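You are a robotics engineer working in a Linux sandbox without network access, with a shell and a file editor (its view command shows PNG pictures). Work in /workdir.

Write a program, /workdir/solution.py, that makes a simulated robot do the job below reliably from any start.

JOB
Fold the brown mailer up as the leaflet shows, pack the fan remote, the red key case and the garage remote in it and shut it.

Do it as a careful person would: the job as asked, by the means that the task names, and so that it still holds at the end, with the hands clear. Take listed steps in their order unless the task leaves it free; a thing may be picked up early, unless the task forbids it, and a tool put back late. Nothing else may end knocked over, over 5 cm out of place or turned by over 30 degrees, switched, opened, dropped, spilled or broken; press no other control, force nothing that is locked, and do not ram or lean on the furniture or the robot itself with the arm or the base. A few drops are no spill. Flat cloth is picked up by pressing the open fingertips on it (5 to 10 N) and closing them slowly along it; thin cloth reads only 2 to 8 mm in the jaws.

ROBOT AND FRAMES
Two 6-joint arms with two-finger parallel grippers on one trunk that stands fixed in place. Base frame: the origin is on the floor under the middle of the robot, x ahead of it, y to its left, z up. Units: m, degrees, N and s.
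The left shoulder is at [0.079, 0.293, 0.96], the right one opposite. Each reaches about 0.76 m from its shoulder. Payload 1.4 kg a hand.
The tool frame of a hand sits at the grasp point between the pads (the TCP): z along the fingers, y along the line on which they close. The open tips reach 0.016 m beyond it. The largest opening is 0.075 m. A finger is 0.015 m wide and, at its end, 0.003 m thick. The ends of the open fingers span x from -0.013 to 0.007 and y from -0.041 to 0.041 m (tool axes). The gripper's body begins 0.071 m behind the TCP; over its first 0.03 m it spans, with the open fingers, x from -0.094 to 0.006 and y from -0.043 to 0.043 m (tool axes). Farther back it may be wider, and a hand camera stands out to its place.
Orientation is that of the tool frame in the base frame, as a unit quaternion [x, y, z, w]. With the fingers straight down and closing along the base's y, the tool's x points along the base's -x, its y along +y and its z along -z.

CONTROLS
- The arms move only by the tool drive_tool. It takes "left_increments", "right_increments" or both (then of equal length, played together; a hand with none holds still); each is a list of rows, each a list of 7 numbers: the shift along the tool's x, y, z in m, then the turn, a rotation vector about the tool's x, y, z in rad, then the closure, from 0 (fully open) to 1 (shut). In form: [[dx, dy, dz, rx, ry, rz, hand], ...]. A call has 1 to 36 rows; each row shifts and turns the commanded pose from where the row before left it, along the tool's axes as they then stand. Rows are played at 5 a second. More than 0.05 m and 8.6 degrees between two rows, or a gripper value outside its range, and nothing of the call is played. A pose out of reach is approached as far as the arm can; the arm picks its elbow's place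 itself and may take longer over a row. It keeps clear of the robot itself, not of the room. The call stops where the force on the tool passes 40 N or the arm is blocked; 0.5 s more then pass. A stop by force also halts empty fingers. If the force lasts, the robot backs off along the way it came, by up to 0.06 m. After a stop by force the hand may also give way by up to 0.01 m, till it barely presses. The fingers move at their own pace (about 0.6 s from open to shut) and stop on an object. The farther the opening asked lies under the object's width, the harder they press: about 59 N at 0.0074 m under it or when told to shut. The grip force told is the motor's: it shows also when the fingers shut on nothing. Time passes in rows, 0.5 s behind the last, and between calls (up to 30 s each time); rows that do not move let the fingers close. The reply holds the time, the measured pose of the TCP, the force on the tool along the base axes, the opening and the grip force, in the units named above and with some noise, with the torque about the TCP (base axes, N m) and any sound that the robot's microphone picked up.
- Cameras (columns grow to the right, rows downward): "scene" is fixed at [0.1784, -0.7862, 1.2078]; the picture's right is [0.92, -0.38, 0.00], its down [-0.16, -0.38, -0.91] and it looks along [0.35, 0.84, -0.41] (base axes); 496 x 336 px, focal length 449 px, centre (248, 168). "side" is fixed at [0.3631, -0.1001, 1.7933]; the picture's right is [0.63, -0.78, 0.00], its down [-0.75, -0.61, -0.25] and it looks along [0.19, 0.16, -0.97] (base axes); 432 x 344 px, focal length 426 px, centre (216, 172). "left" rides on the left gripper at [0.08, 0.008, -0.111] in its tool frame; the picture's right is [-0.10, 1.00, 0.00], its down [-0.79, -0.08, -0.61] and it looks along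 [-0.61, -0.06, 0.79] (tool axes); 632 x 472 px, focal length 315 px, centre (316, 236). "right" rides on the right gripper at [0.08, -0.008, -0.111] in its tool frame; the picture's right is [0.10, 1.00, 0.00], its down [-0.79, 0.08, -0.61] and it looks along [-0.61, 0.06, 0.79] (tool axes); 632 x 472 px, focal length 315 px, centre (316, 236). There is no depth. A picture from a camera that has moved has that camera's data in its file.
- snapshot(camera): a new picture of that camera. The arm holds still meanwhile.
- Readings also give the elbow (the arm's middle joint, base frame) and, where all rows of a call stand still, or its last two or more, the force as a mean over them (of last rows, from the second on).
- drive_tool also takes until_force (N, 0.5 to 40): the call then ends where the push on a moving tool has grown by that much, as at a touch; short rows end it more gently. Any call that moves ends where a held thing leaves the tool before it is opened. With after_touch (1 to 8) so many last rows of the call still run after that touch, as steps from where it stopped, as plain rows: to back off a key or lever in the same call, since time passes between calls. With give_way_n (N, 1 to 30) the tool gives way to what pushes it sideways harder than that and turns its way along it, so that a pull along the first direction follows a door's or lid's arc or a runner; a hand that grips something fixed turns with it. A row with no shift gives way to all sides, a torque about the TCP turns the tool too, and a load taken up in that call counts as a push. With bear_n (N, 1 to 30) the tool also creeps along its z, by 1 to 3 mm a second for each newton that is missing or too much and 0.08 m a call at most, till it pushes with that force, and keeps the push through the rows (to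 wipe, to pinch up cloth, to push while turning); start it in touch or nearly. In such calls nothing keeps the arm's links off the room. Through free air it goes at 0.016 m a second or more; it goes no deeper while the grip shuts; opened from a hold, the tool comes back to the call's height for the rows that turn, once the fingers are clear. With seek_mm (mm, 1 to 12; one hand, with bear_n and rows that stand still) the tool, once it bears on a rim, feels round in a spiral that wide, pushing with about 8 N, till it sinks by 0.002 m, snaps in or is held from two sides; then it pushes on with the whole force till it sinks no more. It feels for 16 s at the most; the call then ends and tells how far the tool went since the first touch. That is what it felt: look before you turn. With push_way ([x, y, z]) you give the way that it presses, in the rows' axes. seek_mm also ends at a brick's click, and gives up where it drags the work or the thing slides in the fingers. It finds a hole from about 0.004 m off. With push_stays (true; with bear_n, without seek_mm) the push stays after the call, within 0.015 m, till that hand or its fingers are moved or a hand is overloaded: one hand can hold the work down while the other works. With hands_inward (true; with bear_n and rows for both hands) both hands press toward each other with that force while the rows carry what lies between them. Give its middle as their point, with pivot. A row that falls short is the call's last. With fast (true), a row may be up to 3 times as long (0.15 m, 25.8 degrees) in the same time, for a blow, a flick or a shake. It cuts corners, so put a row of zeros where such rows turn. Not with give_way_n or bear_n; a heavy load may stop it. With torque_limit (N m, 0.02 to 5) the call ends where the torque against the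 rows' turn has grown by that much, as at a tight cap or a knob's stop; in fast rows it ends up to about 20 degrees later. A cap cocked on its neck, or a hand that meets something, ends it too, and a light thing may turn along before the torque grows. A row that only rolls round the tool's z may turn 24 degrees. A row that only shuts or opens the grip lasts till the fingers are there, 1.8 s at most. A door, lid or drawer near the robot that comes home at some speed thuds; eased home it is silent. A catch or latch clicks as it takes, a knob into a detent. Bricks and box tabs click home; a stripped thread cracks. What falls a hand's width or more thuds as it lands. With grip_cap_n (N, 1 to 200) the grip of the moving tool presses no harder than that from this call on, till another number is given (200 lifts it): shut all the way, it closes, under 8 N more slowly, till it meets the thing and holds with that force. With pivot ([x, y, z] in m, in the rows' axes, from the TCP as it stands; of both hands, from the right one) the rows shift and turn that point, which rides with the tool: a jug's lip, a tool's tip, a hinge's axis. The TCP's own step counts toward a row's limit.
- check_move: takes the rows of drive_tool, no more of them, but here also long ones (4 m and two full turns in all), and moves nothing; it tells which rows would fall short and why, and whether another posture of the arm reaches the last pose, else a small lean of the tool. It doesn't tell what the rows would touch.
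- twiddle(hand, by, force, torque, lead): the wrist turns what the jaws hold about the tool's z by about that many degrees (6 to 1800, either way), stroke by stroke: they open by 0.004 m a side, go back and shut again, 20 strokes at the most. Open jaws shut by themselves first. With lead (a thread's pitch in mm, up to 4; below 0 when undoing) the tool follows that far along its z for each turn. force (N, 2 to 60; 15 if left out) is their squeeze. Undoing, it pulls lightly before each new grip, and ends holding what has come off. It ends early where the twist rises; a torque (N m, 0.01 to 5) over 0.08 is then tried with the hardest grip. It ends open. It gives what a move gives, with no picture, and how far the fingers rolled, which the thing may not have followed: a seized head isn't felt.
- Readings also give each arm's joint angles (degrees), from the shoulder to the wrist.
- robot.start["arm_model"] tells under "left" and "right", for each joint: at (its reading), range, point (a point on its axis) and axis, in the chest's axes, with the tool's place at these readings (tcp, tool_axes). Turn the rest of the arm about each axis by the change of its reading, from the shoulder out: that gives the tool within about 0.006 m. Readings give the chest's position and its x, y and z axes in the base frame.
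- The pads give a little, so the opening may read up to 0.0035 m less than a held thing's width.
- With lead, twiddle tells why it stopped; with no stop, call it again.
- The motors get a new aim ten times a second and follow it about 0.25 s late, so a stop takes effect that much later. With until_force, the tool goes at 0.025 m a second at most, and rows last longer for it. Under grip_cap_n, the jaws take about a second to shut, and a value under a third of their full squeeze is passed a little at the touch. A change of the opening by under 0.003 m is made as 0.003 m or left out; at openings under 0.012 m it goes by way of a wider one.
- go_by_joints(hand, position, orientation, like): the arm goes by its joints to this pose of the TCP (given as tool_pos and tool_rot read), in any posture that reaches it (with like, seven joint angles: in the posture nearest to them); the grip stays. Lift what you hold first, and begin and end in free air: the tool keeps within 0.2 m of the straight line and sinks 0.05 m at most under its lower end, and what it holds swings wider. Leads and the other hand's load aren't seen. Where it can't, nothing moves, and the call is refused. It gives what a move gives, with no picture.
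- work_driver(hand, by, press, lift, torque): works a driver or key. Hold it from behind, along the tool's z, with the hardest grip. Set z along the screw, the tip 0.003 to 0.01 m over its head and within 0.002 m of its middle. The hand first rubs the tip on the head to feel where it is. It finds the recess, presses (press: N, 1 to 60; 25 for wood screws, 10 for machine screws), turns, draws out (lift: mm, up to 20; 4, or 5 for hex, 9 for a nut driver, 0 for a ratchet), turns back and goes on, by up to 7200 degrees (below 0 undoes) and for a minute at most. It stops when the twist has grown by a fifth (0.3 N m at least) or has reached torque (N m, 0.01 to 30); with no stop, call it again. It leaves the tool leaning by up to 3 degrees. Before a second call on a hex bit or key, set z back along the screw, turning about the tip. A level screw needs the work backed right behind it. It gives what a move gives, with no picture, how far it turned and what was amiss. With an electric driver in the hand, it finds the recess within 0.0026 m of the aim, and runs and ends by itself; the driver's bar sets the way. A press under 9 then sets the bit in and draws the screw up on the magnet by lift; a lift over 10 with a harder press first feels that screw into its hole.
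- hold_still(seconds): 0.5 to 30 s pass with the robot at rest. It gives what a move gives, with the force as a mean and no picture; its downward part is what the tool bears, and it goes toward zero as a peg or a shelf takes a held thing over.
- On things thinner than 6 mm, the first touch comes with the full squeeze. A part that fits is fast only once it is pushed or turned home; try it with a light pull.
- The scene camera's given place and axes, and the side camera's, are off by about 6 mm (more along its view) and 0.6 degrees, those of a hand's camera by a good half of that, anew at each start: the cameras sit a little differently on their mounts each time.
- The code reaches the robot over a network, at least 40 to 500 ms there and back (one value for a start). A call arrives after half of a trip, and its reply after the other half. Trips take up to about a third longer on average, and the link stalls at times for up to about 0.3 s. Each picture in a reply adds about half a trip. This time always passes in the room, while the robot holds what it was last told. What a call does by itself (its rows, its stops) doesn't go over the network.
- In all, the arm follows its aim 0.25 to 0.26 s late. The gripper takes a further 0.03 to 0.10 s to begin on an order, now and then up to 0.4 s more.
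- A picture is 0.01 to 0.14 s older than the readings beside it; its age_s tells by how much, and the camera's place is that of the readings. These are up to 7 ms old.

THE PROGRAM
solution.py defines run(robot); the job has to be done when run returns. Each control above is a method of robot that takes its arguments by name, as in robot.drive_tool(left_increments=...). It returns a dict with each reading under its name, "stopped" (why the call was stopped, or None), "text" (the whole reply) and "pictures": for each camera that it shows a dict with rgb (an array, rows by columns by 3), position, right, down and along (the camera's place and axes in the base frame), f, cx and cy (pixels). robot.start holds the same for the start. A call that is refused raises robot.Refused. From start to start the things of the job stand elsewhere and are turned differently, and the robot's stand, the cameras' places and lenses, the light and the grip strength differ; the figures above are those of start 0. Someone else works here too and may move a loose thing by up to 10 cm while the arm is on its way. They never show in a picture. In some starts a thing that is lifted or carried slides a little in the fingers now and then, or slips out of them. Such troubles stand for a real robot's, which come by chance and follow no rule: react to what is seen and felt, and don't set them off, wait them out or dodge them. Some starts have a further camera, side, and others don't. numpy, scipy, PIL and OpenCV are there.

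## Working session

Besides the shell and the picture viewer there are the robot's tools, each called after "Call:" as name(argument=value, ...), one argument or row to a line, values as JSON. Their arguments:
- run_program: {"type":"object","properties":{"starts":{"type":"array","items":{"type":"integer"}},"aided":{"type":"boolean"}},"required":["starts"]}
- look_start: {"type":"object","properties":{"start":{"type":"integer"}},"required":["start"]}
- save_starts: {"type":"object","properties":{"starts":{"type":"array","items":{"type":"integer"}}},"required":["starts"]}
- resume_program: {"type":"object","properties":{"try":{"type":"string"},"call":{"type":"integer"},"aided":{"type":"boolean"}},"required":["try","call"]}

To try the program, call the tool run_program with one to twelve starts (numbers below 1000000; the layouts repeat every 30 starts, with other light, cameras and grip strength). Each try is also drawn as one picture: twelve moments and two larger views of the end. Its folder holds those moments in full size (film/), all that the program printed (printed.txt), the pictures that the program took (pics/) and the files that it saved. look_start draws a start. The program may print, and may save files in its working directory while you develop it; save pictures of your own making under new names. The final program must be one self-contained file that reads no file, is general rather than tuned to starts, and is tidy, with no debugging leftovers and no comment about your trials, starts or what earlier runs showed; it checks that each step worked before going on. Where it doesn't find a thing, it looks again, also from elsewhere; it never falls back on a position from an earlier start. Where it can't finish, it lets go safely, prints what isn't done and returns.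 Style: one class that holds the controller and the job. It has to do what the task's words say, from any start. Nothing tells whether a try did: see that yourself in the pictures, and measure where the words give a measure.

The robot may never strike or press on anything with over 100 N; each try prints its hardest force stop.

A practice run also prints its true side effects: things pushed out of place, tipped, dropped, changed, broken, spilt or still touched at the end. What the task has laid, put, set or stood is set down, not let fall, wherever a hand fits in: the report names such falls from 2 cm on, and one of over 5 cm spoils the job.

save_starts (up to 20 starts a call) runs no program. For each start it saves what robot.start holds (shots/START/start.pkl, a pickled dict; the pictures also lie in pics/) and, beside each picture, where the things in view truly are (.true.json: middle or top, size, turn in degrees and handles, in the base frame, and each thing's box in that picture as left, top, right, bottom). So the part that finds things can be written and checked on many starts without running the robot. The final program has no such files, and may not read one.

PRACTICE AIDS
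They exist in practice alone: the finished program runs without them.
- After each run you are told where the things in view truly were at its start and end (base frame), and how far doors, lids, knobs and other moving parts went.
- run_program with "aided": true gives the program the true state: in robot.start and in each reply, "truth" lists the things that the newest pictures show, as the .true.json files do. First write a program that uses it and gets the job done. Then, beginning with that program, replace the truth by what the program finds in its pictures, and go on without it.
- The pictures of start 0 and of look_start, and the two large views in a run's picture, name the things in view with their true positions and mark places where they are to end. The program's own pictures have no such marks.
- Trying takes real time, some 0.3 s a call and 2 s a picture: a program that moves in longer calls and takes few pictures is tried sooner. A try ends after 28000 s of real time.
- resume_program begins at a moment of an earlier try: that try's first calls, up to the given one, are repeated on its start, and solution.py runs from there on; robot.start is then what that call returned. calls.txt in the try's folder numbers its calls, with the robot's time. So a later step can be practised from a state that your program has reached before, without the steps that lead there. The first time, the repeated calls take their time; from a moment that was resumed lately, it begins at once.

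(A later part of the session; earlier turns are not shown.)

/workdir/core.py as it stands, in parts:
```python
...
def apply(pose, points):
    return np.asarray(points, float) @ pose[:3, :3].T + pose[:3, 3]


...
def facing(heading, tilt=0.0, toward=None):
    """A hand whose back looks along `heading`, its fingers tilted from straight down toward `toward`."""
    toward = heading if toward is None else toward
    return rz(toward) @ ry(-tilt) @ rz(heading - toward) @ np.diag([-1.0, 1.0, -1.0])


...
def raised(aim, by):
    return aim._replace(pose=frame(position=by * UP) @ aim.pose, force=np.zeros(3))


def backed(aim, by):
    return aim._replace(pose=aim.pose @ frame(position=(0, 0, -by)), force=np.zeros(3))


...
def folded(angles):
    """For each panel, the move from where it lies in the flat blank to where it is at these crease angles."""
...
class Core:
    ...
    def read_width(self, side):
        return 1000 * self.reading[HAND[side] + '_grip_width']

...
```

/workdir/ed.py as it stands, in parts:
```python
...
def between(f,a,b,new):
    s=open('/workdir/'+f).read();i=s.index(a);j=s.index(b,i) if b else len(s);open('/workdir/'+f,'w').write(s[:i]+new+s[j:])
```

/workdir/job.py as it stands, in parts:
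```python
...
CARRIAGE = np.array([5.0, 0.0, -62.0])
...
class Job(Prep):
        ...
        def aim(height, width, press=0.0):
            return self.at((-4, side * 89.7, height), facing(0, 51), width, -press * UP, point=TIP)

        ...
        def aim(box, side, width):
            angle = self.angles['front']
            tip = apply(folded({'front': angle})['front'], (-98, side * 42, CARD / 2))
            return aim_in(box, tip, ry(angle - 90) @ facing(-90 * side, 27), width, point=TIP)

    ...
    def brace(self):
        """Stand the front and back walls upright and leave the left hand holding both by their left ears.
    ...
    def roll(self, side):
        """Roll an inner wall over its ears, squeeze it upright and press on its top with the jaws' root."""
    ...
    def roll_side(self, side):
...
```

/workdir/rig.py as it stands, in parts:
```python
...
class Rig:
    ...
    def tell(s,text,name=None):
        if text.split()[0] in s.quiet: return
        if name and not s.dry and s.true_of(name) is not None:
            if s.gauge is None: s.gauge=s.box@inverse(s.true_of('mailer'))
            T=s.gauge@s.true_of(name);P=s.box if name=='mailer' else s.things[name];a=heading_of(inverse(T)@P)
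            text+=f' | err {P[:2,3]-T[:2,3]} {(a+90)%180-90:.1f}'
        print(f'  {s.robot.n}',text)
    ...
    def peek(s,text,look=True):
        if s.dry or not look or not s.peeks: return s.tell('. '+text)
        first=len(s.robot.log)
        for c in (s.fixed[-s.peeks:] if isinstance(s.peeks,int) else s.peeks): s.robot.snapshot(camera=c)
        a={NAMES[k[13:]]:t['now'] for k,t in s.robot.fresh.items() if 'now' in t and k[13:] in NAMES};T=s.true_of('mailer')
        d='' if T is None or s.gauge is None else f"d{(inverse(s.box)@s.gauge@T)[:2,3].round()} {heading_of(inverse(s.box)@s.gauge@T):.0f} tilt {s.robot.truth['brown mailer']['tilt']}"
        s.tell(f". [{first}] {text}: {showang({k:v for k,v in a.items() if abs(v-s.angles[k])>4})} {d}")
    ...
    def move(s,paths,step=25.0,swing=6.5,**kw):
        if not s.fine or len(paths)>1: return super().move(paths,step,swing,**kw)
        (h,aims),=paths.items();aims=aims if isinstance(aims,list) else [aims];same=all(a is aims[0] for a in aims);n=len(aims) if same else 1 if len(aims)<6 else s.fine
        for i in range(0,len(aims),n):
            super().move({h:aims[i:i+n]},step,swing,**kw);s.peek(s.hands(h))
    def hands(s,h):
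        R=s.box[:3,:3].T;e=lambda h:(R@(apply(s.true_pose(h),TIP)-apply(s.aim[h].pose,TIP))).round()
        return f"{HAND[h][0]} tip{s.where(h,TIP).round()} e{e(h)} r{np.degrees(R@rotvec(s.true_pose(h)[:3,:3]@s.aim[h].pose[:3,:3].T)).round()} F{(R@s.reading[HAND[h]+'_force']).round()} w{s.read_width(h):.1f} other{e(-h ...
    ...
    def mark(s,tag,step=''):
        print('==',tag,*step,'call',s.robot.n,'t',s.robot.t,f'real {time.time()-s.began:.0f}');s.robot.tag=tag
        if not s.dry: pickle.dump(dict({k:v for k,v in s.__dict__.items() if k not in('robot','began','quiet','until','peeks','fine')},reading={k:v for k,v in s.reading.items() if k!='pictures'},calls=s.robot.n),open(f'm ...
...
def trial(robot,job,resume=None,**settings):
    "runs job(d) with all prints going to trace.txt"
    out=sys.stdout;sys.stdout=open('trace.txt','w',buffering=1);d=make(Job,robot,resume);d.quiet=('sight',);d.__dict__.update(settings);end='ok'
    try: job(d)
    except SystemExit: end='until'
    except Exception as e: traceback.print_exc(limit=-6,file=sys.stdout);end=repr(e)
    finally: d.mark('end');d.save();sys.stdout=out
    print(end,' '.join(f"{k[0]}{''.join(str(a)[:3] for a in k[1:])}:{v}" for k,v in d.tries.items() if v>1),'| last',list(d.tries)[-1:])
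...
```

```bash
cd /workdir && cat core.py && cat rig.py && cat solution.py
```

```text
"""Fold a roll-end mailer, pack three things in it and shut it.

Lengths are in millimetres and angles in degrees unless a name says otherwise.
The box frame has its origin under the middle of the mailer's floor, x toward
the lid, y to the left and z up. A side is +1 (left) or -1 (right); it names
both a hand and a half of the mailer.
"""
import re
from collections import Counter, namedtuple
from contextlib import suppress
from itertools import islice

import cv2
import numpy as np
from scipy.optimize import least_squares
from scipy.spatial.transform import Rotation

LEFT, RIGHT = 1, -1
SIDES = (LEFT, RIGHT)
HAND = {LEFT: 'left', RIGHT: 'right'}
TABLE = 740.0
CARD = 3.0
OPEN = 75.0
UP = np.array([0.0, 0.0, 1.0])
TIP = np.array([-3.0, 0.0, 16.0])
TIP_HALF = 5.5
JOINTS = [0, 1, 3, 4, 5, 6]
STRAIGHTEST_ELBOW = 26.0
FRICTION = np.radians([0.3, 0.7, 0.6, 0.35, 0.38, 0.38])
STIFFNESS = np.array([80e3, 80e3, 80e3, 10e3, 10e3, 10e3])

# Balls that hold a hand's body and camera (tool axes), their radii and the wrist's; the robot's platform (middle, half size).
HAND_BALLS = [(-44, 0, -200), (-44, 0, -120), (90, 0, -112)] + [(x, y, -80) for x in (-85, -2) for y in (-41, 41)]
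RADII = np.array([30, 30, 22, 12, 12, 12, 12, 53, 50])
PLATFORM = np.array([(-40, 0, 827.5), (200, 433, 27.5)])

# A hand's aim: tool pose, jaw opening, the force it exerts and where (tool axes).
Aim = namedtuple('Aim', 'pose width force point')


def turn(axis, degrees):
    x, y, z = axis
    c, s = np.cos(np.radians(degrees)), np.sin(np.radians(degrees))
    k = 1 - c
    return np.array([[c + x * x * k, x * y * k - z * s, x * z * k + y * s],
                     [y * x * k + z * s, c + y * y * k, y * z * k - x * s],
                     [z * x * k - y * s, z * y * k + x * s, c + z * z * k]])


def rx(degrees):
    return turn((1, 0, 0), degrees)


def ry(degrees):
    return turn((0, 1, 0), degrees)


def rz(degrees):
    return turn((0, 0, 1), degrees)


def frame(rotation=np.eye(3), position=(0, 0, 0)):
    pose = np.eye(4)
    pose[:3, :3], pose[:3, 3] = rotation, position
    return pose


def inverse(pose):
    return frame(pose[:3, :3].T, -pose[:3, :3].T @ pose[:3, 3])


def apply(pose, points):
    return np.asarray(points, float) @ pose[:3, :3].T + pose[:3, 3]


def rotvec(rotation):
    return Rotation.from_matrix(rotation).as_rotvec()


def spin(vector):
    return Rotation.from_rotvec(vector).as_matrix()


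def damped(jacobian, miss):
    return np.linalg.solve(jacobian.T @ jacobian + 10 * np.eye(6), jacobian.T @ miss)


def apart(a, b):
    return np.linalg.norm(a[:3, 3] - b[:3, 3]), np.degrees(np.linalg.norm(rotvec(a[:3, :3].T @ b[:3, :3])))


def facing(heading, tilt=0.0, toward=None):
    """A hand whose back looks along `heading`, its fingers tilted from straight down toward `toward`."""
    toward = heading if toward is None else toward
    return rz(toward) @ ry(-tilt) @ rz(heading - toward) @ np.diag([-1.0, 1.0, -1.0])


def aim_in(ground, position, rotation, width=0.0, force=(0, 0, 0), finger=0, point=None):
    """An aim given in the frame `ground`: the tip of one finger (or the middle between both) at `position`."""
    if point is None:
        point = TIP + [TIP_HALF * np.clip(-5 * rotation[2, 0], -1, 1), finger * (width / 2 + 1.5), 0]
    point = np.asarray(point, float)
    return Aim(ground @ frame(rotation, np.asarray(position, float) - rotation @ point), width,
               ground[:3, :3] @ np.asarray(force, float), point)


def raised(aim, by):
    return aim._replace(pose=frame(position=by * UP) @ aim.pose, force=np.zeros(3))


def backed(aim, by):
    return aim._replace(pose=aim.pose @ frame(position=(0, 0, -by)), force=np.zeros(3))


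def between(a, b, t):
    """The aim part way from a to b; the working point goes in a straight line."""
    rotation = a.pose[:3, :3] @ spin(t * rotvec(a.pose[:3, :3].T @ b.pose[:3, :3]))
    point = a.point + t * (b.point - a.point)
    start, end = apply(a.pose, a.point), apply(b.pose, b.point)
    return Aim(frame(rotation, start + t * (end - start) - rotation @ point),
               a.width + t * (b.width - a.width), a.force + t * (b.force - a.force), point)


def cut_pattern():
    """Each panel of the flat blank: (parent, point on its crease, crease axis, outline)."""
    def whole(half):
        return half + [(x, -y) for x, y in half[::-1] if y]

    panels = {
        'floor': (None, None, None, whole([(-59, 93.2), (59, 93.2)])),
        'front': ('floor', (-59, 0), (0, 1, 0), whole([(-112.5, 0), (-115.3, 6.7), (-122, 9.5), (-122, 90), (-59, 90)])),
        'back': ('floor', (59, 0), (0, -1, 0), whole([(59, 90), (122, 90)])),
        'lid': ('back', (122, 0), (0, -1, 0), whole([(122, 82), (236.5, 82)])),
        'flap': ('lid', (236.5, 0), (0, -1, 0), whole([(236.5, 76.5), (273, 76.5), (283, 74), (290.5, 67), (293.3, 57)])),
    }
    ear = [(63, 90), (63, 143.5), (105, 143.5), (118.5, 119), (120, 90)]
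    tab = [(41, 223.3), (40, 227.3), (22, 227.3), (21, 223.3)]
    halves = {
        'front ear': ('front', 90, [(-x, y) for x, y in ear]),
        'back ear': ('back', 90, ear),
        'outer': ('floor', 93.2, [(-60.5, 93.2), (-60.5, 156.3), (60.5, 156.3), (60.5, 93.2)]),
        'top': ('outer', 156.3, [(-56.5, 156.3), (-56, 163.2), (56, 163.2), (56.5, 156.3)]),
        'inner': ('top', 163.2, [(56, 163.2), (53.5, 223.3)] + tab + [(-x, y) for x, y in tab[::-1]]
                  + [(-53.5, 223.3), (-56, 163.2)]),
        'wing': ('lid', 82, [(125, 82), (129.5, 95), (141, 110), (156, 124), (172.5, 135), (211, 135), (230, 82)]),
    }
    for side in SIDES:
        for name, (parent, crease, outline) in halves.items():
            panels[name, side] = ((parent, side) if parent in halves else parent, (0, side * crease), (side, 0, 0),
                                  [(x, side * y) for x, y in outline])
    return panels


PANELS = cut_pattern()


def folded(angles):
    """For each panel, the move from where it lies in the flat blank to where it is at these crease angles."""
    poses = {'floor': np.eye(4)}
    for name, (parent, point, axis, _) in PANELS.items():
        if parent is not None:
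            rotation, point = turn(axis, angles.get(name, 0.0)), np.array([*point, CARD / 2])
            poses[name] = poses[parent] @ frame(rotation, point - rotation @ point)
    return poses


class Core:
    def __init__(self, robot):
        self.robot, self.reading = robot, robot.start
        self.chain = {side: self.read_chain(robot.start, side) for side in SIDES}
        self.offset = {side: np.zeros(6) for side in SIDES}
        self.mount = {side: np.eye(4) for side in SIDES}
        self.box = np.eye(4)
        self.angles = {name: 0.0 for name in PANELS if name != 'floor'}
        self.command, self.joints, self.lead, self.aim = {}, {}, {}, {}
        self.clicks = 0
        for side in SIDES:
            self.take_over(side)

    # ---- the arms -------------------------------------------------------------------------------

    @staticmethod
    def read_chain(start, side):
        model, chest = start['arm_model'][HAND[side]], np.array(start['chest position'])
        axes = np.array(model['axis'])[JOINTS]
        limits = np.array(model['range'], float)[JOINTS] + (0.5, -0.5)
        limits[2, 0] = STRAIGHTEST_ELBOW
        return dict(at=np.radians(model['at'])[JOINTS], range=np.radians(limits),
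                    points=1000 * (np.array(model['point'])[JOINTS] + chest),
                    axes=axes / np.linalg.norm(axes, axis=1)[:, None],
                    tool=frame(Rotation.from_matrix(np.array(model['tool_axes']).T).as_matrix(),
                               1000 * (np.array(model['tcp']) + chest)))

    def forward(self, side, joints):
        """The tool pose and the joints' points and axes of the arm as it is drawn."""
        chain, rotation, shift, points, axes = self.chain[side], np.eye(3), np.zeros(3), [], []
        for point, axis, angle in zip(chain['points'], chain['axes'], np.degrees(joints - chain['at'])):
            points.append(rotation @ point + shift)
            axes.append(rotation @ axis)
            step = turn(axis, angle)
            shift, rotation = shift + rotation @ (point - step @ point), rotation @ step
        return frame(rotation, shift) @ chain['tool'], np.array(points), np.array(axes)

    def solve(self, side, pose, joints, low=-np.inf, high=np.inf):
        """Joint angles near `joints` for a tool pose, and by how much they miss it. At a joint's end the hand leans."""
        for _ in range(40):
            tool, points, axes = self.forward(side, joints)
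            miss = np.r_[pose[:3, 3] - tool[:3, 3], 70 * rotvec(pose[:3, :3] @ tool[:3, :3].T)]
            jacobian = np.r_[np.cross(axes, tool[:3, 3] - points).T, 70 * axes.T]
            step = damped(jacobian, miss)
            step = damped(jacobian * np.where(step > 0, joints < high, joints > low), miss)
            joints = np.clip(joints + step * 0.4 / max(0.4, np.abs(step).max()), low, high)
            if np.abs(step).max() < 1e-4:
                break
        return joints, np.linalg.norm(miss)

    def read_pose(self, side):
        return frame(Rotation.from_quat(self.reading[HAND[side] + '_tool_rot']).as_matrix(),
                     1000 * np.array(self.reading[HAND[side] + '_tool_pos']))

    def read_joints(self, side):
        rough = np.radians(self.reading[HAND[side] + '_joint angles'])[JOINTS]
        return self.solve(side, self.read_pose(side), rough)[0]

    def read_width(self, side):
        return 1000 * self.reading[HAND[side] + '_grip_width']

    def true_pose(self, side, joints=None):
        """Where the tool really is when the joints read so."""
        joints = self.read_joints(side) if joints is None else joints
        return self.mount[side] @ self.forward(side, joints + self.offset[side])[0]

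    def joints_for(self, side, pose, near):
        limits = self.chain[side]['range'].T + self.offset[side]
        joints, miss = self.solve(side, inverse(self.mount[side]) @ pose, near + self.offset[side], *limits)
        return joints - self.offset[side], miss

    def take_over(self, side):
        """Go on from where the hand stands."""
        self.command[side], self.joints[side], self.lead[side] = self.read_pose(side), self.read_joints(side), np.zeros(6)
        self.aim[side] = Aim(self.true_pose(side), min(OPEN, self.read_width(side)), np.zeros(3), TIP)

    def at(self, *place, **details):
        return aim_in(self.box, *place, **details)

    def where(self, side, point=None):
        """The hand's working point in the box frame."""
        return apply(inverse(self.box) @ self.true_pose(side), self.aim[side].point if point is None else point)

    def sample(self, paths, step, swing):
        """Cut the hands' lists of aims into equally many short steps."""
        steps = {side: [self.aim[side]] for side in paths}
        for index in range(max(map(len, paths.values()))):
            legs = {side: (steps[side][-1], path[min(index, len(path) - 1)]) for side, path in paths.items()}
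            count = 1
            for a, b in legs.values():
                distance, angle = apart(a.pose, b.pose)
                count = max(count, int(np.ceil(max(distance / step, angle / swing, np.linalg.norm(a.force - b.force) / 3))))
            for side, leg in legs.items():
                steps[side] += [between(*leg, (i + 1) / count) for i in range(count)]
        return {side: path[1:] for side, path in steps.items()}

    def rows_to(self, side, joints, width, count=1):
        """The rows that bring the commanded pose to these joint angles."""
        goal = self.forward(side, joints)[0]
        start, rows = Aim(self.command[side], 0, 0, np.zeros(3)), []
        for i in range(count):
            pose = between(start, start._replace(pose=goal), (i + 1) / count).pose
            change = inverse(self.command[side]) @ pose
            rows.append([float(v) for v in (*change[:3, 3] / 1000, *rotvec(change[:3, :3]), np.clip(1 - width / OPEN, 0, 1))])
            self.command[side] = pose
        return rows

    def move(self, paths, step=25.0, swing=6.5, **options):
        """Lead the hands through their aims. Letting go of something does not end the move."""
        steps = self.sample({side: path if isinstance(path, list) else [path] for side, path in paths.items()}, step, swing)
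        for _ in range(6):
            rows, owners = self.plan(steps)
            played = self.drive(rows, **options)
            if played == len(owners):
                return
            if 'left the tool' not in self.reading['stopped']:
                break
            steps = {side: aims[owners[played]:] for side, aims in steps.items()}
        raise RuntimeError(self.reading['stopped'])

    def travel(self, paths, **options):
        """Move briskly through free air."""
        self.move(paths, 45.0, 8.3, **options)

    def wait(self, seconds):
        self.reading = self.robot.hold_still(seconds=seconds)

    def balls(self, side, joints):
        """The middles of the balls that hold a hand and its wrist, and their gap to the robot's platform."""
        tool, points, _ = self.forward(side, joints)
        middles = np.r_[apply(tool, HAND_BALLS), points[3:5]]
        return middles, (np.linalg.norm(np.maximum(np.abs(middles - PLATFORM[0]) - PLATFORM[1], 0), axis=1) - RADII).min()

    def within_reach(self, side, aims, obstacle=None):
        """Whether a hand can take these aims clear of its joints' ends, the robot's platform and the obstacle's points."""
        joints, limits = np.radians([-30 * side, 80, 70, -60, 0, 0]), self.chain[side]['range']
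        for aim in aims:
            joints, miss = self.joints_for(side, aim.pose, joints)
            middles, gap = self.balls(side, joints)
            if miss > 0.5 or gap < 18 or np.minimum(joints - limits[:, 0], limits[:, 1] - joints).min() < np.radians(2):
                return False
            middles = apply(aim.pose @ inverse(self.forward(side, joints)[0]), middles)
            if obstacle is not None and (np.linalg.norm(middles[:, None] - obstacle, axis=2).min(1) - RADII).min() < 8:
                return False
        return True

    def goal_for(self, side, aim):
        """The joint angles to command for an aim, given the joints' friction and give.

        Near the robot's platform the hand is stood up a little, about its working point.
        """
        pivot = frame(position=apply(aim.pose, aim.point))
        for lean in range(30):
            joints, miss = self.joints_for(side, pivot @ frame(ry(lean)) @ inverse(pivot) @ aim.pose, self.joints[side])
            lead = np.clip(self.lead[side] + 6 * (joints - self.joints[side]), -FRICTION, FRICTION)
            tool, points, axes = self.forward(side, joints + self.offset[side])
            torque = np.cross(axes, apply(tool, aim.point) - points) @ aim.force
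            goal = np.clip(joints + lead + torque / STIFFNESS, *self.chain[side]['range'].T)
            if self.balls(side, goal)[1] > 13:
                break
        self.note_miss(side, joints, miss, lean)
        self.joints[side], self.lead[side], self.aim[side] = joints, lead, aim
        return goal

    def plan(self, steps):
        """The rows for these aims, and each row's aim."""
        rows, owners = {side: [] for side in steps}, []
        for index, aims in enumerate(zip(*steps.values())):
            goals = {side: self.goal_for(side, aim) for side, aim in zip(steps, aims)}
            self.note_step(goals)
            gaps = [apart(self.command[side], self.forward(side, goal)[0]) for side, goal in goals.items()]
            count = int(max(max(distance / 49, angle / 8.5) for distance, angle in gaps)) + 1
            for side, goal in goals.items():
                rows[side] += self.rows_to(side, goal, self.aim[side].width, count)
            owners += [index] * count
        return rows, owners

    def note_miss(self, side, joints, miss, lean):
        pass

    def note_step(self, goals):
        pass

    def drive(self, rows, **options):
        """Play rows and tell how many of them went through."""
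        total = max(map(len, rows.values()))
        for first in range(0, total, 36):
            self.reading = self.robot.drive_tool(
                **{HAND[side] + '_increments': part[first:first + 36] for side, part in rows.items()}, **options)
            self.clicks += self.reading['text'].count('click')
            if self.reading['stopped']:
                for side in rows:
                    self.take_over(side)
                row = re.search(r'row (\d+)', self.reading['stopped'])
                return min(total - 1, first + int(row.group(1)) - 1) if row else first
            if any('out of reach' in key for key in self.reading):
                for side in rows:
                    self.relax(side)
                raise RuntimeError('a pose was out of reach')
        return total

    def relax(self, side):
        """Command the pose in which the hand stands."""
        hand = HAND[side]
        with suppress(self.robot.Refused):
            self.reading = self.robot.go_by_joints(hand=hand, position=self.reading[hand + '_tool_pos'],
                                                   orientation=self.reading[hand + '_tool_rot'], like=self.reading[hand + '_joint angles'])
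        self.take_over(side)

    def settle(self, side, tolerance=1.5):
        """Nudge a free hand until it reads where it is meant to be."""
        for _ in range(3):
            if apart(self.true_pose(side), self.aim[side].pose)[0] < tolerance:
                return
            error = self.joints[side] - self.read_joints(side)
            lead = self.lead[side] + error
            lead = np.where(np.sign(error) * lead > FRICTION, lead, FRICTION * np.sign(error))
            self.lead[side] = np.clip(np.where(np.abs(error) > np.radians(0.1), lead, self.lead[side]), -3 * FRICTION, 3 * FRICTION)
            goal = np.clip(self.joints[side] + self.lead[side], *self.chain[side]['range'].T)
            self.drive({side: self.rows_to(side, goal, self.aim[side].width, 2)})

    def lag(self, side, way):
        """How far the working point stays behind its aim along `way` (box frame), and the force that this takes up."""
        aim, way = self.aim[side], self.box[:3, :3] @ way
        tool, points, axes = self.forward(side, self.joints[side] + self.offset[side])
        levers = np.cross(axes, apply(tool, aim.point) - points) @ way
        behind = (apply(aim.pose, aim.point) - apply(self.true_pose(side), aim.point)) @ way
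        return behind, behind / np.sum(levers ** 2 / STIFFNESS)
"development harness v3: the real perception runs; truth (aided) is only printed"
import pickle,json,glob,os,sys,time,traceback
from bench import NAMES,short,showang,spheres,hand_points,panel_gap,Fake
from job import *
np.set_printoptions(precision=1,suppress=True,linewidth=170)
class Link:
    def __init__(s,robot,n=0):
        s.r=robot;s.n=n;s.start=robot.start;s.Refused=getattr(robot,'Refused',RuntimeError);s.log=[];s.truth={t['name']:t for t in robot.start.get('truth') or []};s.tag='';s.t=0;s.fresh={}
    def __getattr__(s,k):
        f=getattr(s.r,k)
        def g(**a):
            s.n+=1;r=f(**a);s.t=r.get('t',s.t)
            if k=='snapshot':
                tr={t['name']:t for t in r.get('truth') or []};s.truth.update(tr);s.fresh.update(tr);c=a['camera']
                s.log.append(dict(tag=s.tag,cam=c,pic={k:v for k,v in r['pictures'][c].items() if k!='rgb'},truth=r.get('truth'),call=s.n))
            elif k=='drive_tool': s.fresh={}
            if r.get('stopped'): print('  STOP',s.n,r['stopped'][:130])
            for l in r.get('text','').split('\n'):
                if 'sound' in l or 'heard' in l or 'out of reach' in l: print('  !',s.n,l[:170])
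            return r
        return g
class Rig:
    hush=False;peeks=1;until=None;dry=False;gauge=None;worst={};quiet=()
    def true_of(s,name):
        t=s.robot.truth.get('brown mailer' if name=='mailer' else name)
        return t and frame(rz(t['yaw']+90),[1000*t['centre'][0],1000*t['centre'][1],TABLE])
    def tell(s,text,name=None):
        if text.split()[0] in s.quiet: return
        if name and not s.dry and s.true_of(name) is not None:
            if s.gauge is None: s.gauge=s.box@inverse(s.true_of('mailer'))
            T=s.gauge@s.true_of(name);P=s.box if name=='mailer' else s.things[name];a=heading_of(inverse(T)@P)
            text+=f' | err {P[:2,3]-T[:2,3]} {(a+90)%180-90:.1f}'
        print(f'  {s.robot.n}',text)
    def view(s,camera,picture=None):
        if s.dry: return None
        v=super().view(camera,picture)
        if picture is None: s.robot.log[-1]['pose']=v.pose
        return v
    def look(s,*guesses):
        if s.dry:
            if guesses: s.angles.update(guesses[0])
            return 999
        before=dict(box=s.box,angles=dict(s.angles),locked=set(s.locked),guesses=guesses);first=len(s.robot.log);q=super().look(*guesses)
        s.robot.log[-1]['look']=dict(before,first=first,after=(s.box,dict(s.angles)),gauge=s.gauge)
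        a={NAMES[k[13:]]:t['now'] for k,t in s.robot.fresh.items() if 'now' in t and k[13:] in NAMES};named={k for g in guesses for k in g}
        txt=' '.join(f"{'*'*(k in named)}{short(k)}{a[k]:.0f}"+(f'({s.angles[k]-a[k]:+.0f})' if abs(s.angles[k]-a[k])>3 else '') for k in PANELS if k in a and (k in named or abs(s.angles[k]-a[k])>5 or (abs(a[k])>3 and k not in s.locked)))
        if not s.hush or offset_between(before['box'],s.box)[0]>3.5: s.tell('?'*s.hush+f'[{first}] t{s.robot.t:.0f} q{q:.0f} {s.box[:2,3].round()} {heading_of(s.box):.0f} {txt if a else showang(s.angles)}','mailer');return q
    def peek(s,text,look=True):
        if s.dry or not look or not s.peeks: return s.tell('. '+text)
        first=len(s.robot.log)
        for c in (s.fixed[-s.peeks:] if isinstance(s.peeks,int) else s.peeks): s.robot.snapshot(camera=c)
        a={NAMES[k[13:]]:t['now'] for k,t in s.robot.fresh.items() if 'now' in t and k[13:] in NAMES};T=s.true_of('mailer')
        d='' if T is None or s.gauge is None else f"d{(inverse(s.box)@s.gauge@T)[:2,3].round()} {heading_of(inverse(s.box)@s.gauge@T):.0f} tilt {s.robot.truth['brown mailer']['tilt']}"
        s.tell(f". [{first}] {text}: {showang({k:v for k,v in a.items() if abs(v-s.angles[k])>4})} {d}")
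    fine=0
    def move(s,paths,step=25.0,swing=6.5,**kw):
        if not s.fine or len(paths)>1: return super().move(paths,step,swing,**kw)
        (h,aims),=paths.items();aims=aims if isinstance(aims,list) else [aims];same=all(a is aims[0] for a in aims);n=len(aims) if same else 1 if len(aims)<6 else s.fine
        for i in range(0,len(aims),n):
            super().move({h:aims[i:i+n]},step,swing,**kw);s.peek(s.hands(h))
    def hands(s,h):
        R=s.box[:3,:3].T;e=lambda h:(R@(apply(s.true_pose(h),TIP)-apply(s.aim[h].pose,TIP))).round()
        return f"{HAND[h][0]} tip{s.where(h,TIP).round()} e{e(h)} r{np.degrees(R@rotvec(s.true_pose(h)[:3,:3]@s.aim[h].pose[:3,:3].T)).round()} F{(R@s.reading[HAND[h]+'_force']).round()} w{s.read_width(h):.1f} other{e(-h)}".replace('. ',' ').replace('.]',']').replace('  ',' ')
    def confirm(s):
        s.hush=True
        try: super().confirm()
        finally: s.hush=False
    def take_step(s,*step):
        s.mark(f"{sum(s.tries.values()):02d}",step);super().take_step(*step)
        if s.until and s.until(s,step): raise SystemExit
    def locate(s,name):
        if not s.dry: super().locate(name)
    def find(s,name,views,pose,radius):
        return (pose,99) if s.dry else super().find(name,views,pose,radius)
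    def views_of(s,p): return [] if s.dry else super().views_of(p)
    def mark(s,tag,step=''):
        print('==',tag,*step,'call',s.robot.n,'t',s.robot.t,f'real {time.time()-s.began:.0f}');s.robot.tag=tag
        if not s.dry: pickle.dump(dict({k:v for k,v in s.__dict__.items() if k not in('robot','began','quiet','until','peeks','fine')},reading={k:v for k,v in s.reading.items() if k!='pictures'},calls=s.robot.n),open(f'mark_{tag}.pkl','wb'))
    def low(s,key,v,what):
        if key not in s.worst or v<s.worst[key][0]: s.worst={**s.worst,key:(v,what)}
    def note_miss(s,h,q,miss,lean):
        if lean: s.low('STOOD',-lean,HAND[h])
        if miss>2: s.low('UNREACH',-miss,(HAND[h],np.degrees(q).round()))
        lim=s.chain[h]['range'];m=np.degrees(np.minimum(q-lim[:,0],lim[:,1]-q))
        if m.min()<-1: s.low('LIMIT',m.min(),(HAND[h],int(m.argmin())))
    def note_step(s,goals):
        s.goals={**getattr(s,'goals',s.joints),**goals}
        S={h:spheres(s,h,s.goals[h],s.aim[h].width) for h in SIDES};(p,r,n),(p2,r2,n2)=S[1],S[-1]
        D=np.linalg.norm(p[:,None]-p2,axis=2)-r[:,None]-r2;i,j=np.unravel_index(D.argmin(),D.shape)
        if D.min()<12: s.low('HANDS',D.min(),(n[i],n2[j]))
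        for h,(p,r,n) in S.items():
            d=np.linalg.norm(np.maximum(np.abs(p-[-40,0,827.5])-[200,433,27.5],0),axis=1)-r
            if d.min()<12: s.low('PLATFORM',d.min(),(HAND[h],n[d.argmin()]))
            if s.dry:
                P,N=hand_points(h,s.aim[h].width);P=apply(inverse(s.box)@s.aim[h].pose,P);z=np.where([k[0]=='f' for k in N],99,P[:,2])
                if z.min()<10: s.low('TABLE',z.min(),(HAND[h],N[z.argmin()]))
                if s.dry=='touch':
                    for k,d in panel_gap(P,s.angles).items():
                        if d.min()<3: s.low(f'touch {HAND[h][0]} '+('floor' if k=='floor' else short(k)),d.min(),N[d.argmin()])
    def drive(s,rows,**kw):
        if s.worst: print('  WARN',s.robot.n+1,'; '.join(f'{k} {v[0]:.0f} {v[1]}' for k,v in s.worst.items()));s.worst={}
        return super().drive(rows,**kw)
    def save(s):
        if not s.dry: pickle.dump(s.robot.log,open('log.pkl','wb'))
def make(Job,robot,resume=None,dry=False):
    B=type('B',(Rig,Job),{})
    if resume:
        run,tag=resume;st=pickle.load(open(glob.glob(f'/workdir/runs/{run}*/mark_{tag}.pkl')[0],'rb'));b=B.__new__(B);n=st.pop('calls');b.__dict__.update(st);b.robot=Link(robot,n)
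        if dry: robot.T={h:b.command[h].copy() for h in SIDES}
    else: b=B(Link(robot))
    b.dry=dry;b.began=time.time()
    if dry: b.settle=lambda *a,**k:None;b.true_pose=lambda h,j=None:b.aim[h].pose;b.read_width=lambda h:{'pick':41,'carry':41,'set_down':41,'hold_wall':10,'brace':2.5,'pinch_up':58}.get(sys._getframe(1).f_code.co_name,2.5)
    return b
def trial(robot,job,resume=None,**settings):
    "runs job(d) with all prints going to trace.txt"
    out=sys.stdout;sys.stdout=open('trace.txt','w',buffering=1);d=make(Job,robot,resume);d.quiet=('sight',);d.__dict__.update(settings);end='ok'
    try: job(d)
    except SystemExit: end='until'
    except Exception as e: traceback.print_exc(limit=-6,file=sys.stdout);end=repr(e)
    finally: d.mark('end');d.save();sys.stdout=out
    print(end,' '.join(f"{k[0]}{''.join(str(a)[:3] for a in k[1:])}:{v}" for k,v in d.tries.items() if v>1),'| last',list(d.tries)[-1:])
def whole(d):
    d.survey();d.site=d.choose_site();d.tell('box','mailer')
    for n in THINGS: d.tell(n,n)
    d.work()
import sys; sys.path.insert(0,'/workdir')
from rig import *
def job(self):
    self.brace();self.mark('braced');self.fine=3;self.peeks=('side','right');self.roll(RIGHT)
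def run(robot): trial(robot,job,('076_start23','16'),peeks=0)
```

```bash
cd /workdir && ls && ls runs | tail -22 && git log --oneline 2>/dev/null | head -3; cat ed.py; for r in 079 080 081; do echo "--- $r"; cut -c1-230 runs/${r}_start23/trace.txt | tail -32; done
```

```text
__pycache__
bench.py
chk.py
col.py
colstat.py
colstat2.py
core.py
crop.py
design.py
dev.py
dev2.py
ed.py
fit0.py
fit1.py
fit2.py
fit3.py
fitcol.py
job.py
job_old1.py
job_v2.py
kin.py
log.pkl
logs.py
mont.py
old
pics
plot.py
pm.py
prep.py
prim.py
reach.py
rig.py
runs
s1.py
see.py
shots
solution.py
start0
steps.py
t1.py
t_dry1.py
t_dry2.py
t_edge.py
t_find.py
t_item.py
t_lay.py
t_maps.py
t_one.py
t_pad.py
t_pick.py
t_range.py
t_range2.py
t_track.py
top.py
v
zoom.py
074_start0
074_start13
074_start14
074_start23
075_start0
075_start14
075_start18
075_start23
075_start3
075_start7
076_start23
076_start3
076_start7
077_start3
078_start3
079_start23
080_start23
081_start23
082_start23
083_start23
084_start23
085_start23
def sub(f,a,b):
    s=open('/workdir/'+f).read();assert s.count(a)==1,(f,a,s.count(a));open('/workdir/'+f,'w').write(s.replace(a,b))
def between(f,a,b,new):
    s=open('/workdir/'+f).read();i=s.index(a);j=s.index(b,i) if b else len(s);open('/workdir/'+f,'w').write(s[:i]+new+s[j:])
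--- 079
  397 . [0] start: RT82 RI98 d[-2.  0.] -1 tilt 0
  405 . [2] 4 [ -5.  -86.   64.6]: FW88 BW88 RT82 RI97 d[-2.  0.] -1 tilt 0
  408 . [4] 8 [ -4.7 -86.3  63.8]: FW88 BW88 RT82 RI97 d[-2.  0.] -1 tilt 0
  411 . [6] 12 [ -5.4 -86.5  62.3]: FW88 BW88 RT92 RI89 d[-2.  0.] -1 tilt 0
  414 . [8] 18 [ -5.6 -87.   61.6]: FW88 BW88 RT94 RI86 d[-2.  0.] -1 tilt 0
  417 . [10] 26 [-10.5 -88.4  56.3]: FW88 BW88 RT94 RI86 d[-2.  0.] -1 tilt 0
  422 . [14] off: FW88 BW88 RT93 RI86 d[-2.  0.] -1 tilt 0
== end call 422 t 629.1 real 25
--- 080
  WARN 352 STOOD -3 right
  WARN 357 STOOD -1 right
   keys ['stopped', 'text', 't', "left joints allow a turn about the tool's z of", "right joints allow a turn about the tool's z of", 'truth', 'pictures']
  362 . [4] grips 2.3 2.7:  d[-1.  2.] 0 tilt 0
  371 [5] t569 q378 [379.   5.] -1 *FW90 *BW89 LFE81 LBE89 RI20 | err [ 1.3 -0.8] 0.2
   keys ['stopped', 'text', 't', "right joints allow a turn about the tool's z of", 'truth', 'pictures']
== 265 call 374 t 579.3 real 67
  375 . [9] 265: LBE86 RBE90 RO90 RT66 RI100 d[5. 4.] 4 tilt 0
   keys ['stopped', 'text', 't', "right joints allow a turn about the tool's z of", 'truth', 'pictures']
== squeezed call 377 t 583.2 real 76
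  378 . [10] squeezed 13.7: LBE87 RBE90 RO90 RT64 RI116 d[5. 4.] 4 tilt 0
   keys ['stopped', 'text', 't', "right joints allow a turn about the tool's z of", 'truth', 'pictures']
  381 press 12 9.0 [-33.5 -91.8  68.8]
   keys ['stopped', 'text', 't', "right joints allow a turn about the tool's z of", 'truth', 'pictures']
  382 press 19 9.2 [-35.5 -93.7  65.2]
   keys ['stopped', 'text', 't', "right joints allow a turn about the tool's z of", 'truth', 'pictures']
  383 press 26 9.2 [-37.  -95.9  64.2]
  STOP 384 stopped in row 4 (right hand): the force on the tool passed its limit at 61 N (the readings are from after the stop); the commande
Traceback (most recent call last):
  File "/workdir/rig.py", line 108, in trial
    try: job(d)
         ~~~^^^
  File "solution.py", line 16, in job
    self.brace();self.roll(RIGHT);old('end');print(self.robot.snapshot(camera='scene').keys(),self.robot.snapshot(camera='right')['text'])
                 ~~~~~~~~~^^^^^^^
  File "/workdir/job.py", line 274, in roll
    self.move({side: [astride(20, 13, 17)] * 5}, step=4)
    ~~~~~~~~~^^^^^^^^^^^^^^^^^^^^^^^^^^^^^^^^^^^^^^^^^^^
  File "/workdir/core.py", line 285, in move
    raise RuntimeError(self.reading['stopped'])
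RuntimeError: stopped in row 4 (right hand): the force on the tool passed its limit at 61 N (the readings are from after the stop); the commanded pose is now the measured one
== end call 384 t 593.7 real 100
--- 081
  WARN 352 STOOD -3 right
  WARN 357 STOOD -1 right
  363 . [4] grips 2.3 2.7:  d[-1.  1.] 0 tilt 0
  372 [6] t570 q381 [379.   5.] -1 *FW90 *BW88 LFE81 LBE88 RI20 | err [ 1.5 -0.4] 0.3
== braced call 372 t 569.6 real 51
  375 . [10] r tip[ -10 -205 103] e[-2 -2 -3] r[-0 1 -0] F[ 2 -1 2] w62.2 other[-4 2 -6]:  d[-2.  0.] -0 tilt 0
  378 . [12] r tip[  3 -180  68] e[-2 0 -2] r[0 1 0] F[-3 -0 2] w62.2 other[-4 2 -6]:  d[-2.  0.] -0 tilt 0
  381 . [14] r tip[ 5 -95 82] e[-0 -2 -2] r[-0 0 -0] F[-1 -3 -1] w62.2 other[-4 2 -6]: RBE90 RO90 d[-2.  0.] -0 tilt 0
  384 . [16] r tip[ 4 -84 74] e[-1 -2 -3] r[-0 0 0] F[-3 -2 3] w62.2 other[-4 2 -6]: RBE90 RO90 RT12 RI37 d[-2.  0.] -0 tilt 0
  387 . [18] r tip[ 6 -75 62] e[ 1 -2 -2] r[-0 0 0] F[-1 -2 -1] w58.0 other[-4 2 -6]: RBE90 RO90 RT29 RI49 d[-2.  0.] -0 tilt 0
  390 . [20] r tip[ 7 -72 52] e[ 2 1 -0] r[-0 -0 1] F[-1 -3 3] w48.9 other[-4 2 -6]: RBE90 RO90 RT48 RI56 d[-2.  0.] -0 tilt 0
  393 . [22] r tip[ 8 -75 41] e[3 1 3] r[ 0 -1 1] F[-1 -3 3] w38.0 other[-4 2 -6]: RO90 RT66 RI64 d[-2.  0.] -0 tilt 0
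  396 . [24] r tip[ 8 -82 29] e[3 3 1] r[ 0 -0 0] F[-3 -4 2] w24.6 other[-4 2 -6]: RO90 RT89 RI74 d[-2.  0.] -0 tilt 0
  399 . [26] r tip[ 8 -84 29] e[3 4 3] r[ 1 -1 0] F[-1 -3 4] w19.1 other[-4 2 -6]: RO90 RT89 RI75 d[-2.  0.] -0 tilt 0
  401 . [28] 265: RO90 RT89 RI75 d[-2.  0.] -0 tilt 0
  404 . [30] r tip[ 9 -85 27] e[9 5 3] r[ 1 -2 -1] F[-2 -3 2] w25.8 other[-4 2 -6]: RO90 RT90 RI72 d[-2.  0.] -0 tilt 0
  407 . [32] r tip[ 8 -90 28] e[ 8 -1 4] r[ 1 -1 -1] F[-1 -6 8] w12.8 other[-3 3 -6]: RO90 RT71 RI109 d[-2.  1.] 1 tilt 0
  409 . [34] squeezed 12.8: RO90 RT71 RI109 d[-2.  1.] 1 tilt 0
  412 . [36] r tip[ 9 -89 30] e[9 1 6] r[ 1 -1 -1] F[2 0 2] w9.0 other[-3 3 -6]: RO90 RT60 RI120 d[-1.  1.] 1 tilt 0
  415 . [38] r tip[ 8 -89 27] e[8 1 3] r[ 0 -1 -1] F[3 2 1] w13.2 other[-3 3 -6]: RO90 RT69 RI106 d[-1.  1.] 1 tilt 0
  418 . [40] r tip[ 7 -88 26] e[7 1 2] r[ 1 -1 -0] F[3 2 1] w13.2 other[-3 3 -6]: RO90 RT70 RI105 d[-1.  1.] 1 tilt 0
  421 . [42] r tip[ 28 -92 21] e[-10 -2 -9] r[-1 2 1] F[-1 -0 2] w13.4 other[-3 4 -6]: LBE85 RO90 RT70 RI106 d[ 6. -2.] 5 tilt 0
  424 . [44] r tip[ 29 -93 21] e[-9 -4 -7] r[-2 2 1] F[-2 -1 4] w9.9 other[-3 4 -6]: LBE85 RO90 RT70 RI110 d[ 6. -2.] 5 tilt 0
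  427 . [46] r tip[ 29 -95 17] e[-9 -6 -3] r[-2 1 1] F[-3 -1 19] w9.9 other[-3 4 -6]: LBE85 RO90 RT78 RI102 d[ 6. -2.] 5 tilt 0
  429 . [48] press 12 9.9: LBE85 RO90 RT79 RI102 d[ 6. -2.] 5 tilt 0
  ! 430 heard: click, click
  432 . [50] r tip[ 28 -97 16] e[-10 -7 -4] r[-3 1 1] F[-3 -2 26] w9.9 other[-3 4 -6]: LBE85 RO90 RT80 RI100 d[ 6. -2.] 5 tilt 0
  434 . [52] press 19 9.9: LBE85 RO90 RT81 RI100 d[ 6. -2.] 5 tilt 0
  437 . [54] r tip[ 29 -95 17] e[-9 -5 -3] r[-2 1 1] F[-4 -1 23] w13.0 other[-3 4 -6]: LBE85 RO90 RT84 RI96 d[ 6. -2.] 5 tilt 0
  439 . [56] seated: LBE85 RO90 RT84 RI96 d[ 6. -2.] 5 tilt 0
== end call 439 t 605.7 real 135
```

```bash
cd /workdir && git init -q . 2>/dev/null; printf 'runs\nshots\nv\npics\n*.pkl\n__pycache__\nstart0\n' > .gitignore; git add -A >/dev/null 2>&1; git -c user.name=a -c user.email=a@b commit -qm c11 2>&1 | tail -1; for r in 084; do echo "--- $r"; cut -c1-170 runs/${r}_start23/trace.txt | tail -27; done
```

```text
bash: line 87: git: command not found
--- 084
  WARN 352 STOOD -3 right
  WARN 357 STOOD -1 right
  360 . grips 2.3 2.7
  368 [4] t569 q340 [378.   5.] -1 *FW90 *BW89 LFE82 LBE89 RI20 | err [ 0.9 -0.2] -0.0
  373 . [7] 120r tip[ 28 -103  75] e[ 2 -3 -2] r[-0 0 -0] F[-0 -1 -2] w62.2 other[-4 1 -5]: RBE90 RO90 RI25 d[-1.  0.] 0 tilt 0
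      {'RI': 24.8, 'RBE': 90.0, 'RW': 5.8, 'RFE': 91.8, 'BW': 88.9, 'RT': 4.8}
  377 . [10] 140r tip[ 29 -92 73] e[ 3 -4 0] r[-0 -0 -0] F[-2 -3 -2] w62.2 other[-4 1 -5]: RBE90 RO90 RT12 RI37 d[-1.  0.] 0 tilt 0
      {'RT': 12.4, 'RI': 36.7, 'RBE': 90.1, 'RW': 5.8, 'RFE': 91.8}
  381 . [13] 160r tip[ 34 -79 76] e[ 8 -1 7] r[ 0 -2 -1] F[-1 -3 -1] w53.1 other[-4 2 -5]: RBE90 RO90 RT14 RI48 d[-1.  0.] 0 tilt 0
      {'RT': 14.5, 'RI': 48.0, 'RBE': 90.1, 'RW': 5.8, 'RFE': 91.8}
  385 . [16] 175r tip[ 36 -75 72] e[10 -1 8] r[ 0 -2 -1] F[ 0 -1 0] w53.1 other[-4 2 -5]: RBE90 RO90 RT15 RI61 d[-1.  0.] 0 tilt 0
      {'RT': 14.6, 'RI': 60.9, 'RBE': 90.1, 'RW': 5.8, 'RFE': 91.8}
  389 . [19] 85r tip[ 36 -75 72] e[10 -1 8] r[ 0 -2 -1] F[-0 -2 -0] w52.9 other[-0 0 -3]: RBE92 RO90 RT14 RI61 d[-1.  0.] 0 tilt 0
      {'RT': 14.0, 'RI': 61.4, 'RBE': 92.4, 'RW': 5.8, 'RFE': 91.8}
  393 . [22] 81r tip[ 36 -75 72] e[10 -0 8] r[ 0 -2 -1] F[ 1 -2 0] w52.9 other[ 1 0 -2]: RBE95 RO91 RT13 RI62 d[-1.  0.] 0 tilt 0
      {'RT': 13.2, 'RI': 61.6, 'RBE': 94.7, 'RW': 5.8, 'RFE': 92.5}
== end call 393 t 582.2 real 86
```

```bash
cd /workdir && rm -f .gitignore; mkdir -p old/c11 && cp core.py see.py prep.py job.py rig.py old/c11/; for r in 082 083; do echo "--- $r"; grep -E "26[05]|squeez|press|seated|STOP|heard" runs/${r}_start23/trace.txt | cut -c1-170 | head -9; done; grep -n "def hand_points" -A14 bench.py | cut -c1-220; cat t_one.py | cut -c1-250
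```

```text
--- 082
  376 . [9] 265: RBE90 RO90 RT17 RI138 d[-0. -0.] -0 tilt 0
  380 . [11] squeezed 12.6: RO90 RI123 d[1. 1.] 1 tilt 0
  383 press 13 r tip[ 30 -93 13] e[ 1 -3 -2] r[-0 -0 0] F[ 0 -0 13] w8.6 other[-3 4 -5]
  384 press 20 r tip[ 28 -95 12] e[-1 -5 -3] r[-1 0 0] F[-1 -0 22] w8.6 other[-3 4 -5]
  385 press 26 r tip[ 25 -98  7] e[-4 -9 -8] r[-2 1 0] F[ 0 0 25] w8.6 other[-3 4 -5]
  388 . [13] seated: RO90 RI112 d[1. 1.] 1 tilt 0
--- 083
  396 . [25] 260 r tip[ 20 -86 13] e[-6 0 -8] r[-0 2 1] F[0 1 5] w25.2 other[-5 3 -5]: RO90 RI132 d[1. 0.] 1 tilt 0
  404 . [31] squeezed 13.9: RO90 RI122 d[3. 1.] 2 tilt 0
  419 press 13 r tip[ 26 -93 13] e[-3 -3 -2] r[-1 1 1] F[-1 -1 16] w8.6 other[-3 4 -5]
  422 press 20 r tip[ 25 -94 12] e[-4 -4 -3] r[-1 1 1] F[-1 -1 23] w8.6 other[-3 4 -5]
  425 press 26 r tip[ 21 -99  7] e[-8 -9 -8] r[-2 2 1] F[-1 -1 26] w8.6 other[-3 4 -5]
  430 . [49] seated: LO1 RO90 RI109 d[3. 1.] 2 tilt 0
20:def hand_points(side,width):
21-    P=[];N=[]
22-    for f in(-1,1):
23-        for t in np.linspace(0.15,1,10):
24-            for u in np.linspace(0,1,5):
25-                for v in(0,1): P.append([4-u*(12+67*t),f*(width/2+v*(3+23*t)),16-76*t]);N.append(f'fing{f:+d}')
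26-    for x in np.linspace(-94,6,8):
27-        for y in np.linspace(-43,43,7):
28-            for z in(-71,-100): P.append([x,y,z]);N.append('plate')
29-    for z in np.linspace(-100,-200,6):
30-        for a in np.arange(0,6.28,0.7): P.append([-44+29*np.cos(a),29*np.sin(a),z]);N.append('motor')
31-    for x in np.linspace(6,80,8): P.append([x,8*side,-115]);N.append('boom')
32-    for d in np.r_[np.eye(3),-np.eye(3)]: P.append(np.array([88,8*side,-114])+12*d);N.append('cam')
33-    return np.array(P),N
34-def panel_gap(P,angles):
"t_one.py step 'angles' '[(x0,y0,yaw)]' [touch]"
from t_dry2 import *
for p in eval(sys.argv[3]):
    d=dry_job(*p,sys.argv[4] if len(sys.argv)>4 else True);d.quiet=('.',);d.angles.update(eval(sys.argv[2]));print(p);eval('d.'+sys.argv[1])
```

```bash
cd /workdir && cat > /tmp/e.py <<'EOF'
import sys; sys.path.insert(0,'/workdir')
from ed import *
between('job.py',"    def roll(self, side):","    def roll_side(",'''    def roll(self, side):
        """Roll an inner wall over its ears, squeeze it upright and wipe its top down with the jaws' root."""
        def hand(lean):
            return rx(-lean * side) @ facing(0, 42)

        def rolled(total, share=1.0):
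            bend, lever = (total - 90) / 2, np.interp(total, [120, 260], [27, 48])
            pose = folded({('outer', side): 90, ('top', side): bend, ('inner', side): bend})['inner', side]
            tip = apply(pose, (24, side * (163.2 + lever), -1.5))
            lean = np.interp(total, [120, 150, 180, 210, 240, 260], [55, 50, 32, 16, 4, -3])
            width = (94.7 - side * tip[1]) / np.cos(np.radians(lean)) + np.interp(total, [120, 170], [30, 0])
            return self.at(tip, hand(lean), width, share * np.array([0, -2 * side, -3]), -side)

        def astride(lean, width, press):
            foot = self.at((27, side * 84, 14), hand(lean), width, (0, -side * (1 + press / 6), -press), point=TIP - [0, side * (width / 2 + 1.5), 0])
            return foot._replace(point=CARRIAGE)

        face = apply(folded(self.angles)['inner', side], (24, side * 192, -16))
        outside = self.at(face, hand(55), 50, finger=-side)
        self.move({side: [raised(backed(outside, 30), 20), outside]}, grip_cap_n=15)
        self.move({side: rolled(120, 0.5)}, step=12)
        self.move({side: [rolled(total) for total in np.linspace(120, 260, 18)]}, step=8, swing=5)
        self.peek(f'260 {self.hands(side)}')
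        clicks = self.clicks
        self.move({side: [astride(-9, 14, 5)._replace(width=self.aim[side].width + 6)] * 2}, swing=4)
        self.move({side: [astride(-9, 14, 5)._replace(width=0)] * 8}, grip_cap_n=45)
        width = self.read_width(side)
        self.peek(f'squeezed {width:.1f}')
        self.move({side: astride(-9, width, 16)._replace(width=0)})
        for stroke in (1, 2, 3):
            self.move({side: [astride(-9 - 3.5 * stroke, width + 3.2 * stroke, 14 + 3 * stroke)] * 4})
            self.tell(f'stroke {stroke} {self.hands(side)}')
        self.peek('seated')
        self.move({side: [astride(-12, 24, 0)] + [astride(0, 10, 0)._replace(width=OPEN)] * 4})
        self.move({side: [backed(raised(self.aim[side], 30), 40), backed(raised(astride(25, 10, 0)._replace(width=OPEN), 75), 60)]})

''')
EOF
python /tmp/e.py && python t_one.py "roll_side(-1)" "{'front':60,'back':60,('outer',-1):54,('inner',-1):20,('back ear',1):86}" "[(380,5,0),(420,-30,5)]"; cat > solution.py <<'EOF'
import sys; sys.path.insert(0,'/workdir')
from rig import *
def job(self):
    self.brace();self.mark('braced');self.fine=3;self.peeks=('side','right');self.roll(RIGHT)
def run(robot): trial(robot,job,('076_start23','16'),peeks=0)
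EOF
```

```text
(380, 5, 0)
  16 stroke 1 r tip[ 27 -88 15] e[0 0 0] r[0 0 0] F[ 1 -0 -0] w2.5 other[0 0 0]
  WARN 17 HANDS 11 ('w2', 'w2')
  17 stroke 2 r tip[ 27 -90 16] e[0 0 0] r[0 0 0] F[ 1 -0 -0] w2.5 other[0 0 0]
  WARN 18 HANDS 5 ('w2', 'w2')
  18 stroke 3 r tip[ 27 -91 17] e[0 0 0] r[0 0 0] F[ 1 -0 -0] w2.5 other[0 0 0]
  WARN 19 HANDS 11 ('w2', 'w2')
(420, -30, 5)
  16 stroke 1 r tip[ 27 -88 15] e[0 0 0] r[0 0 0] F[ 1 -1 -0] w2.5 other[0 0 0]
  17 stroke 2 r tip[ 27 -90 16] e[0 0 0] r[0 0 0] F[ 1 -1 -0] w2.5 other[0 0 0]
  18 stroke 3 r tip[ 27 -91 17] e[0 0 0] r[0 0 0] F[ 1 -1 -0] w2.5 other[0 0 0]
```

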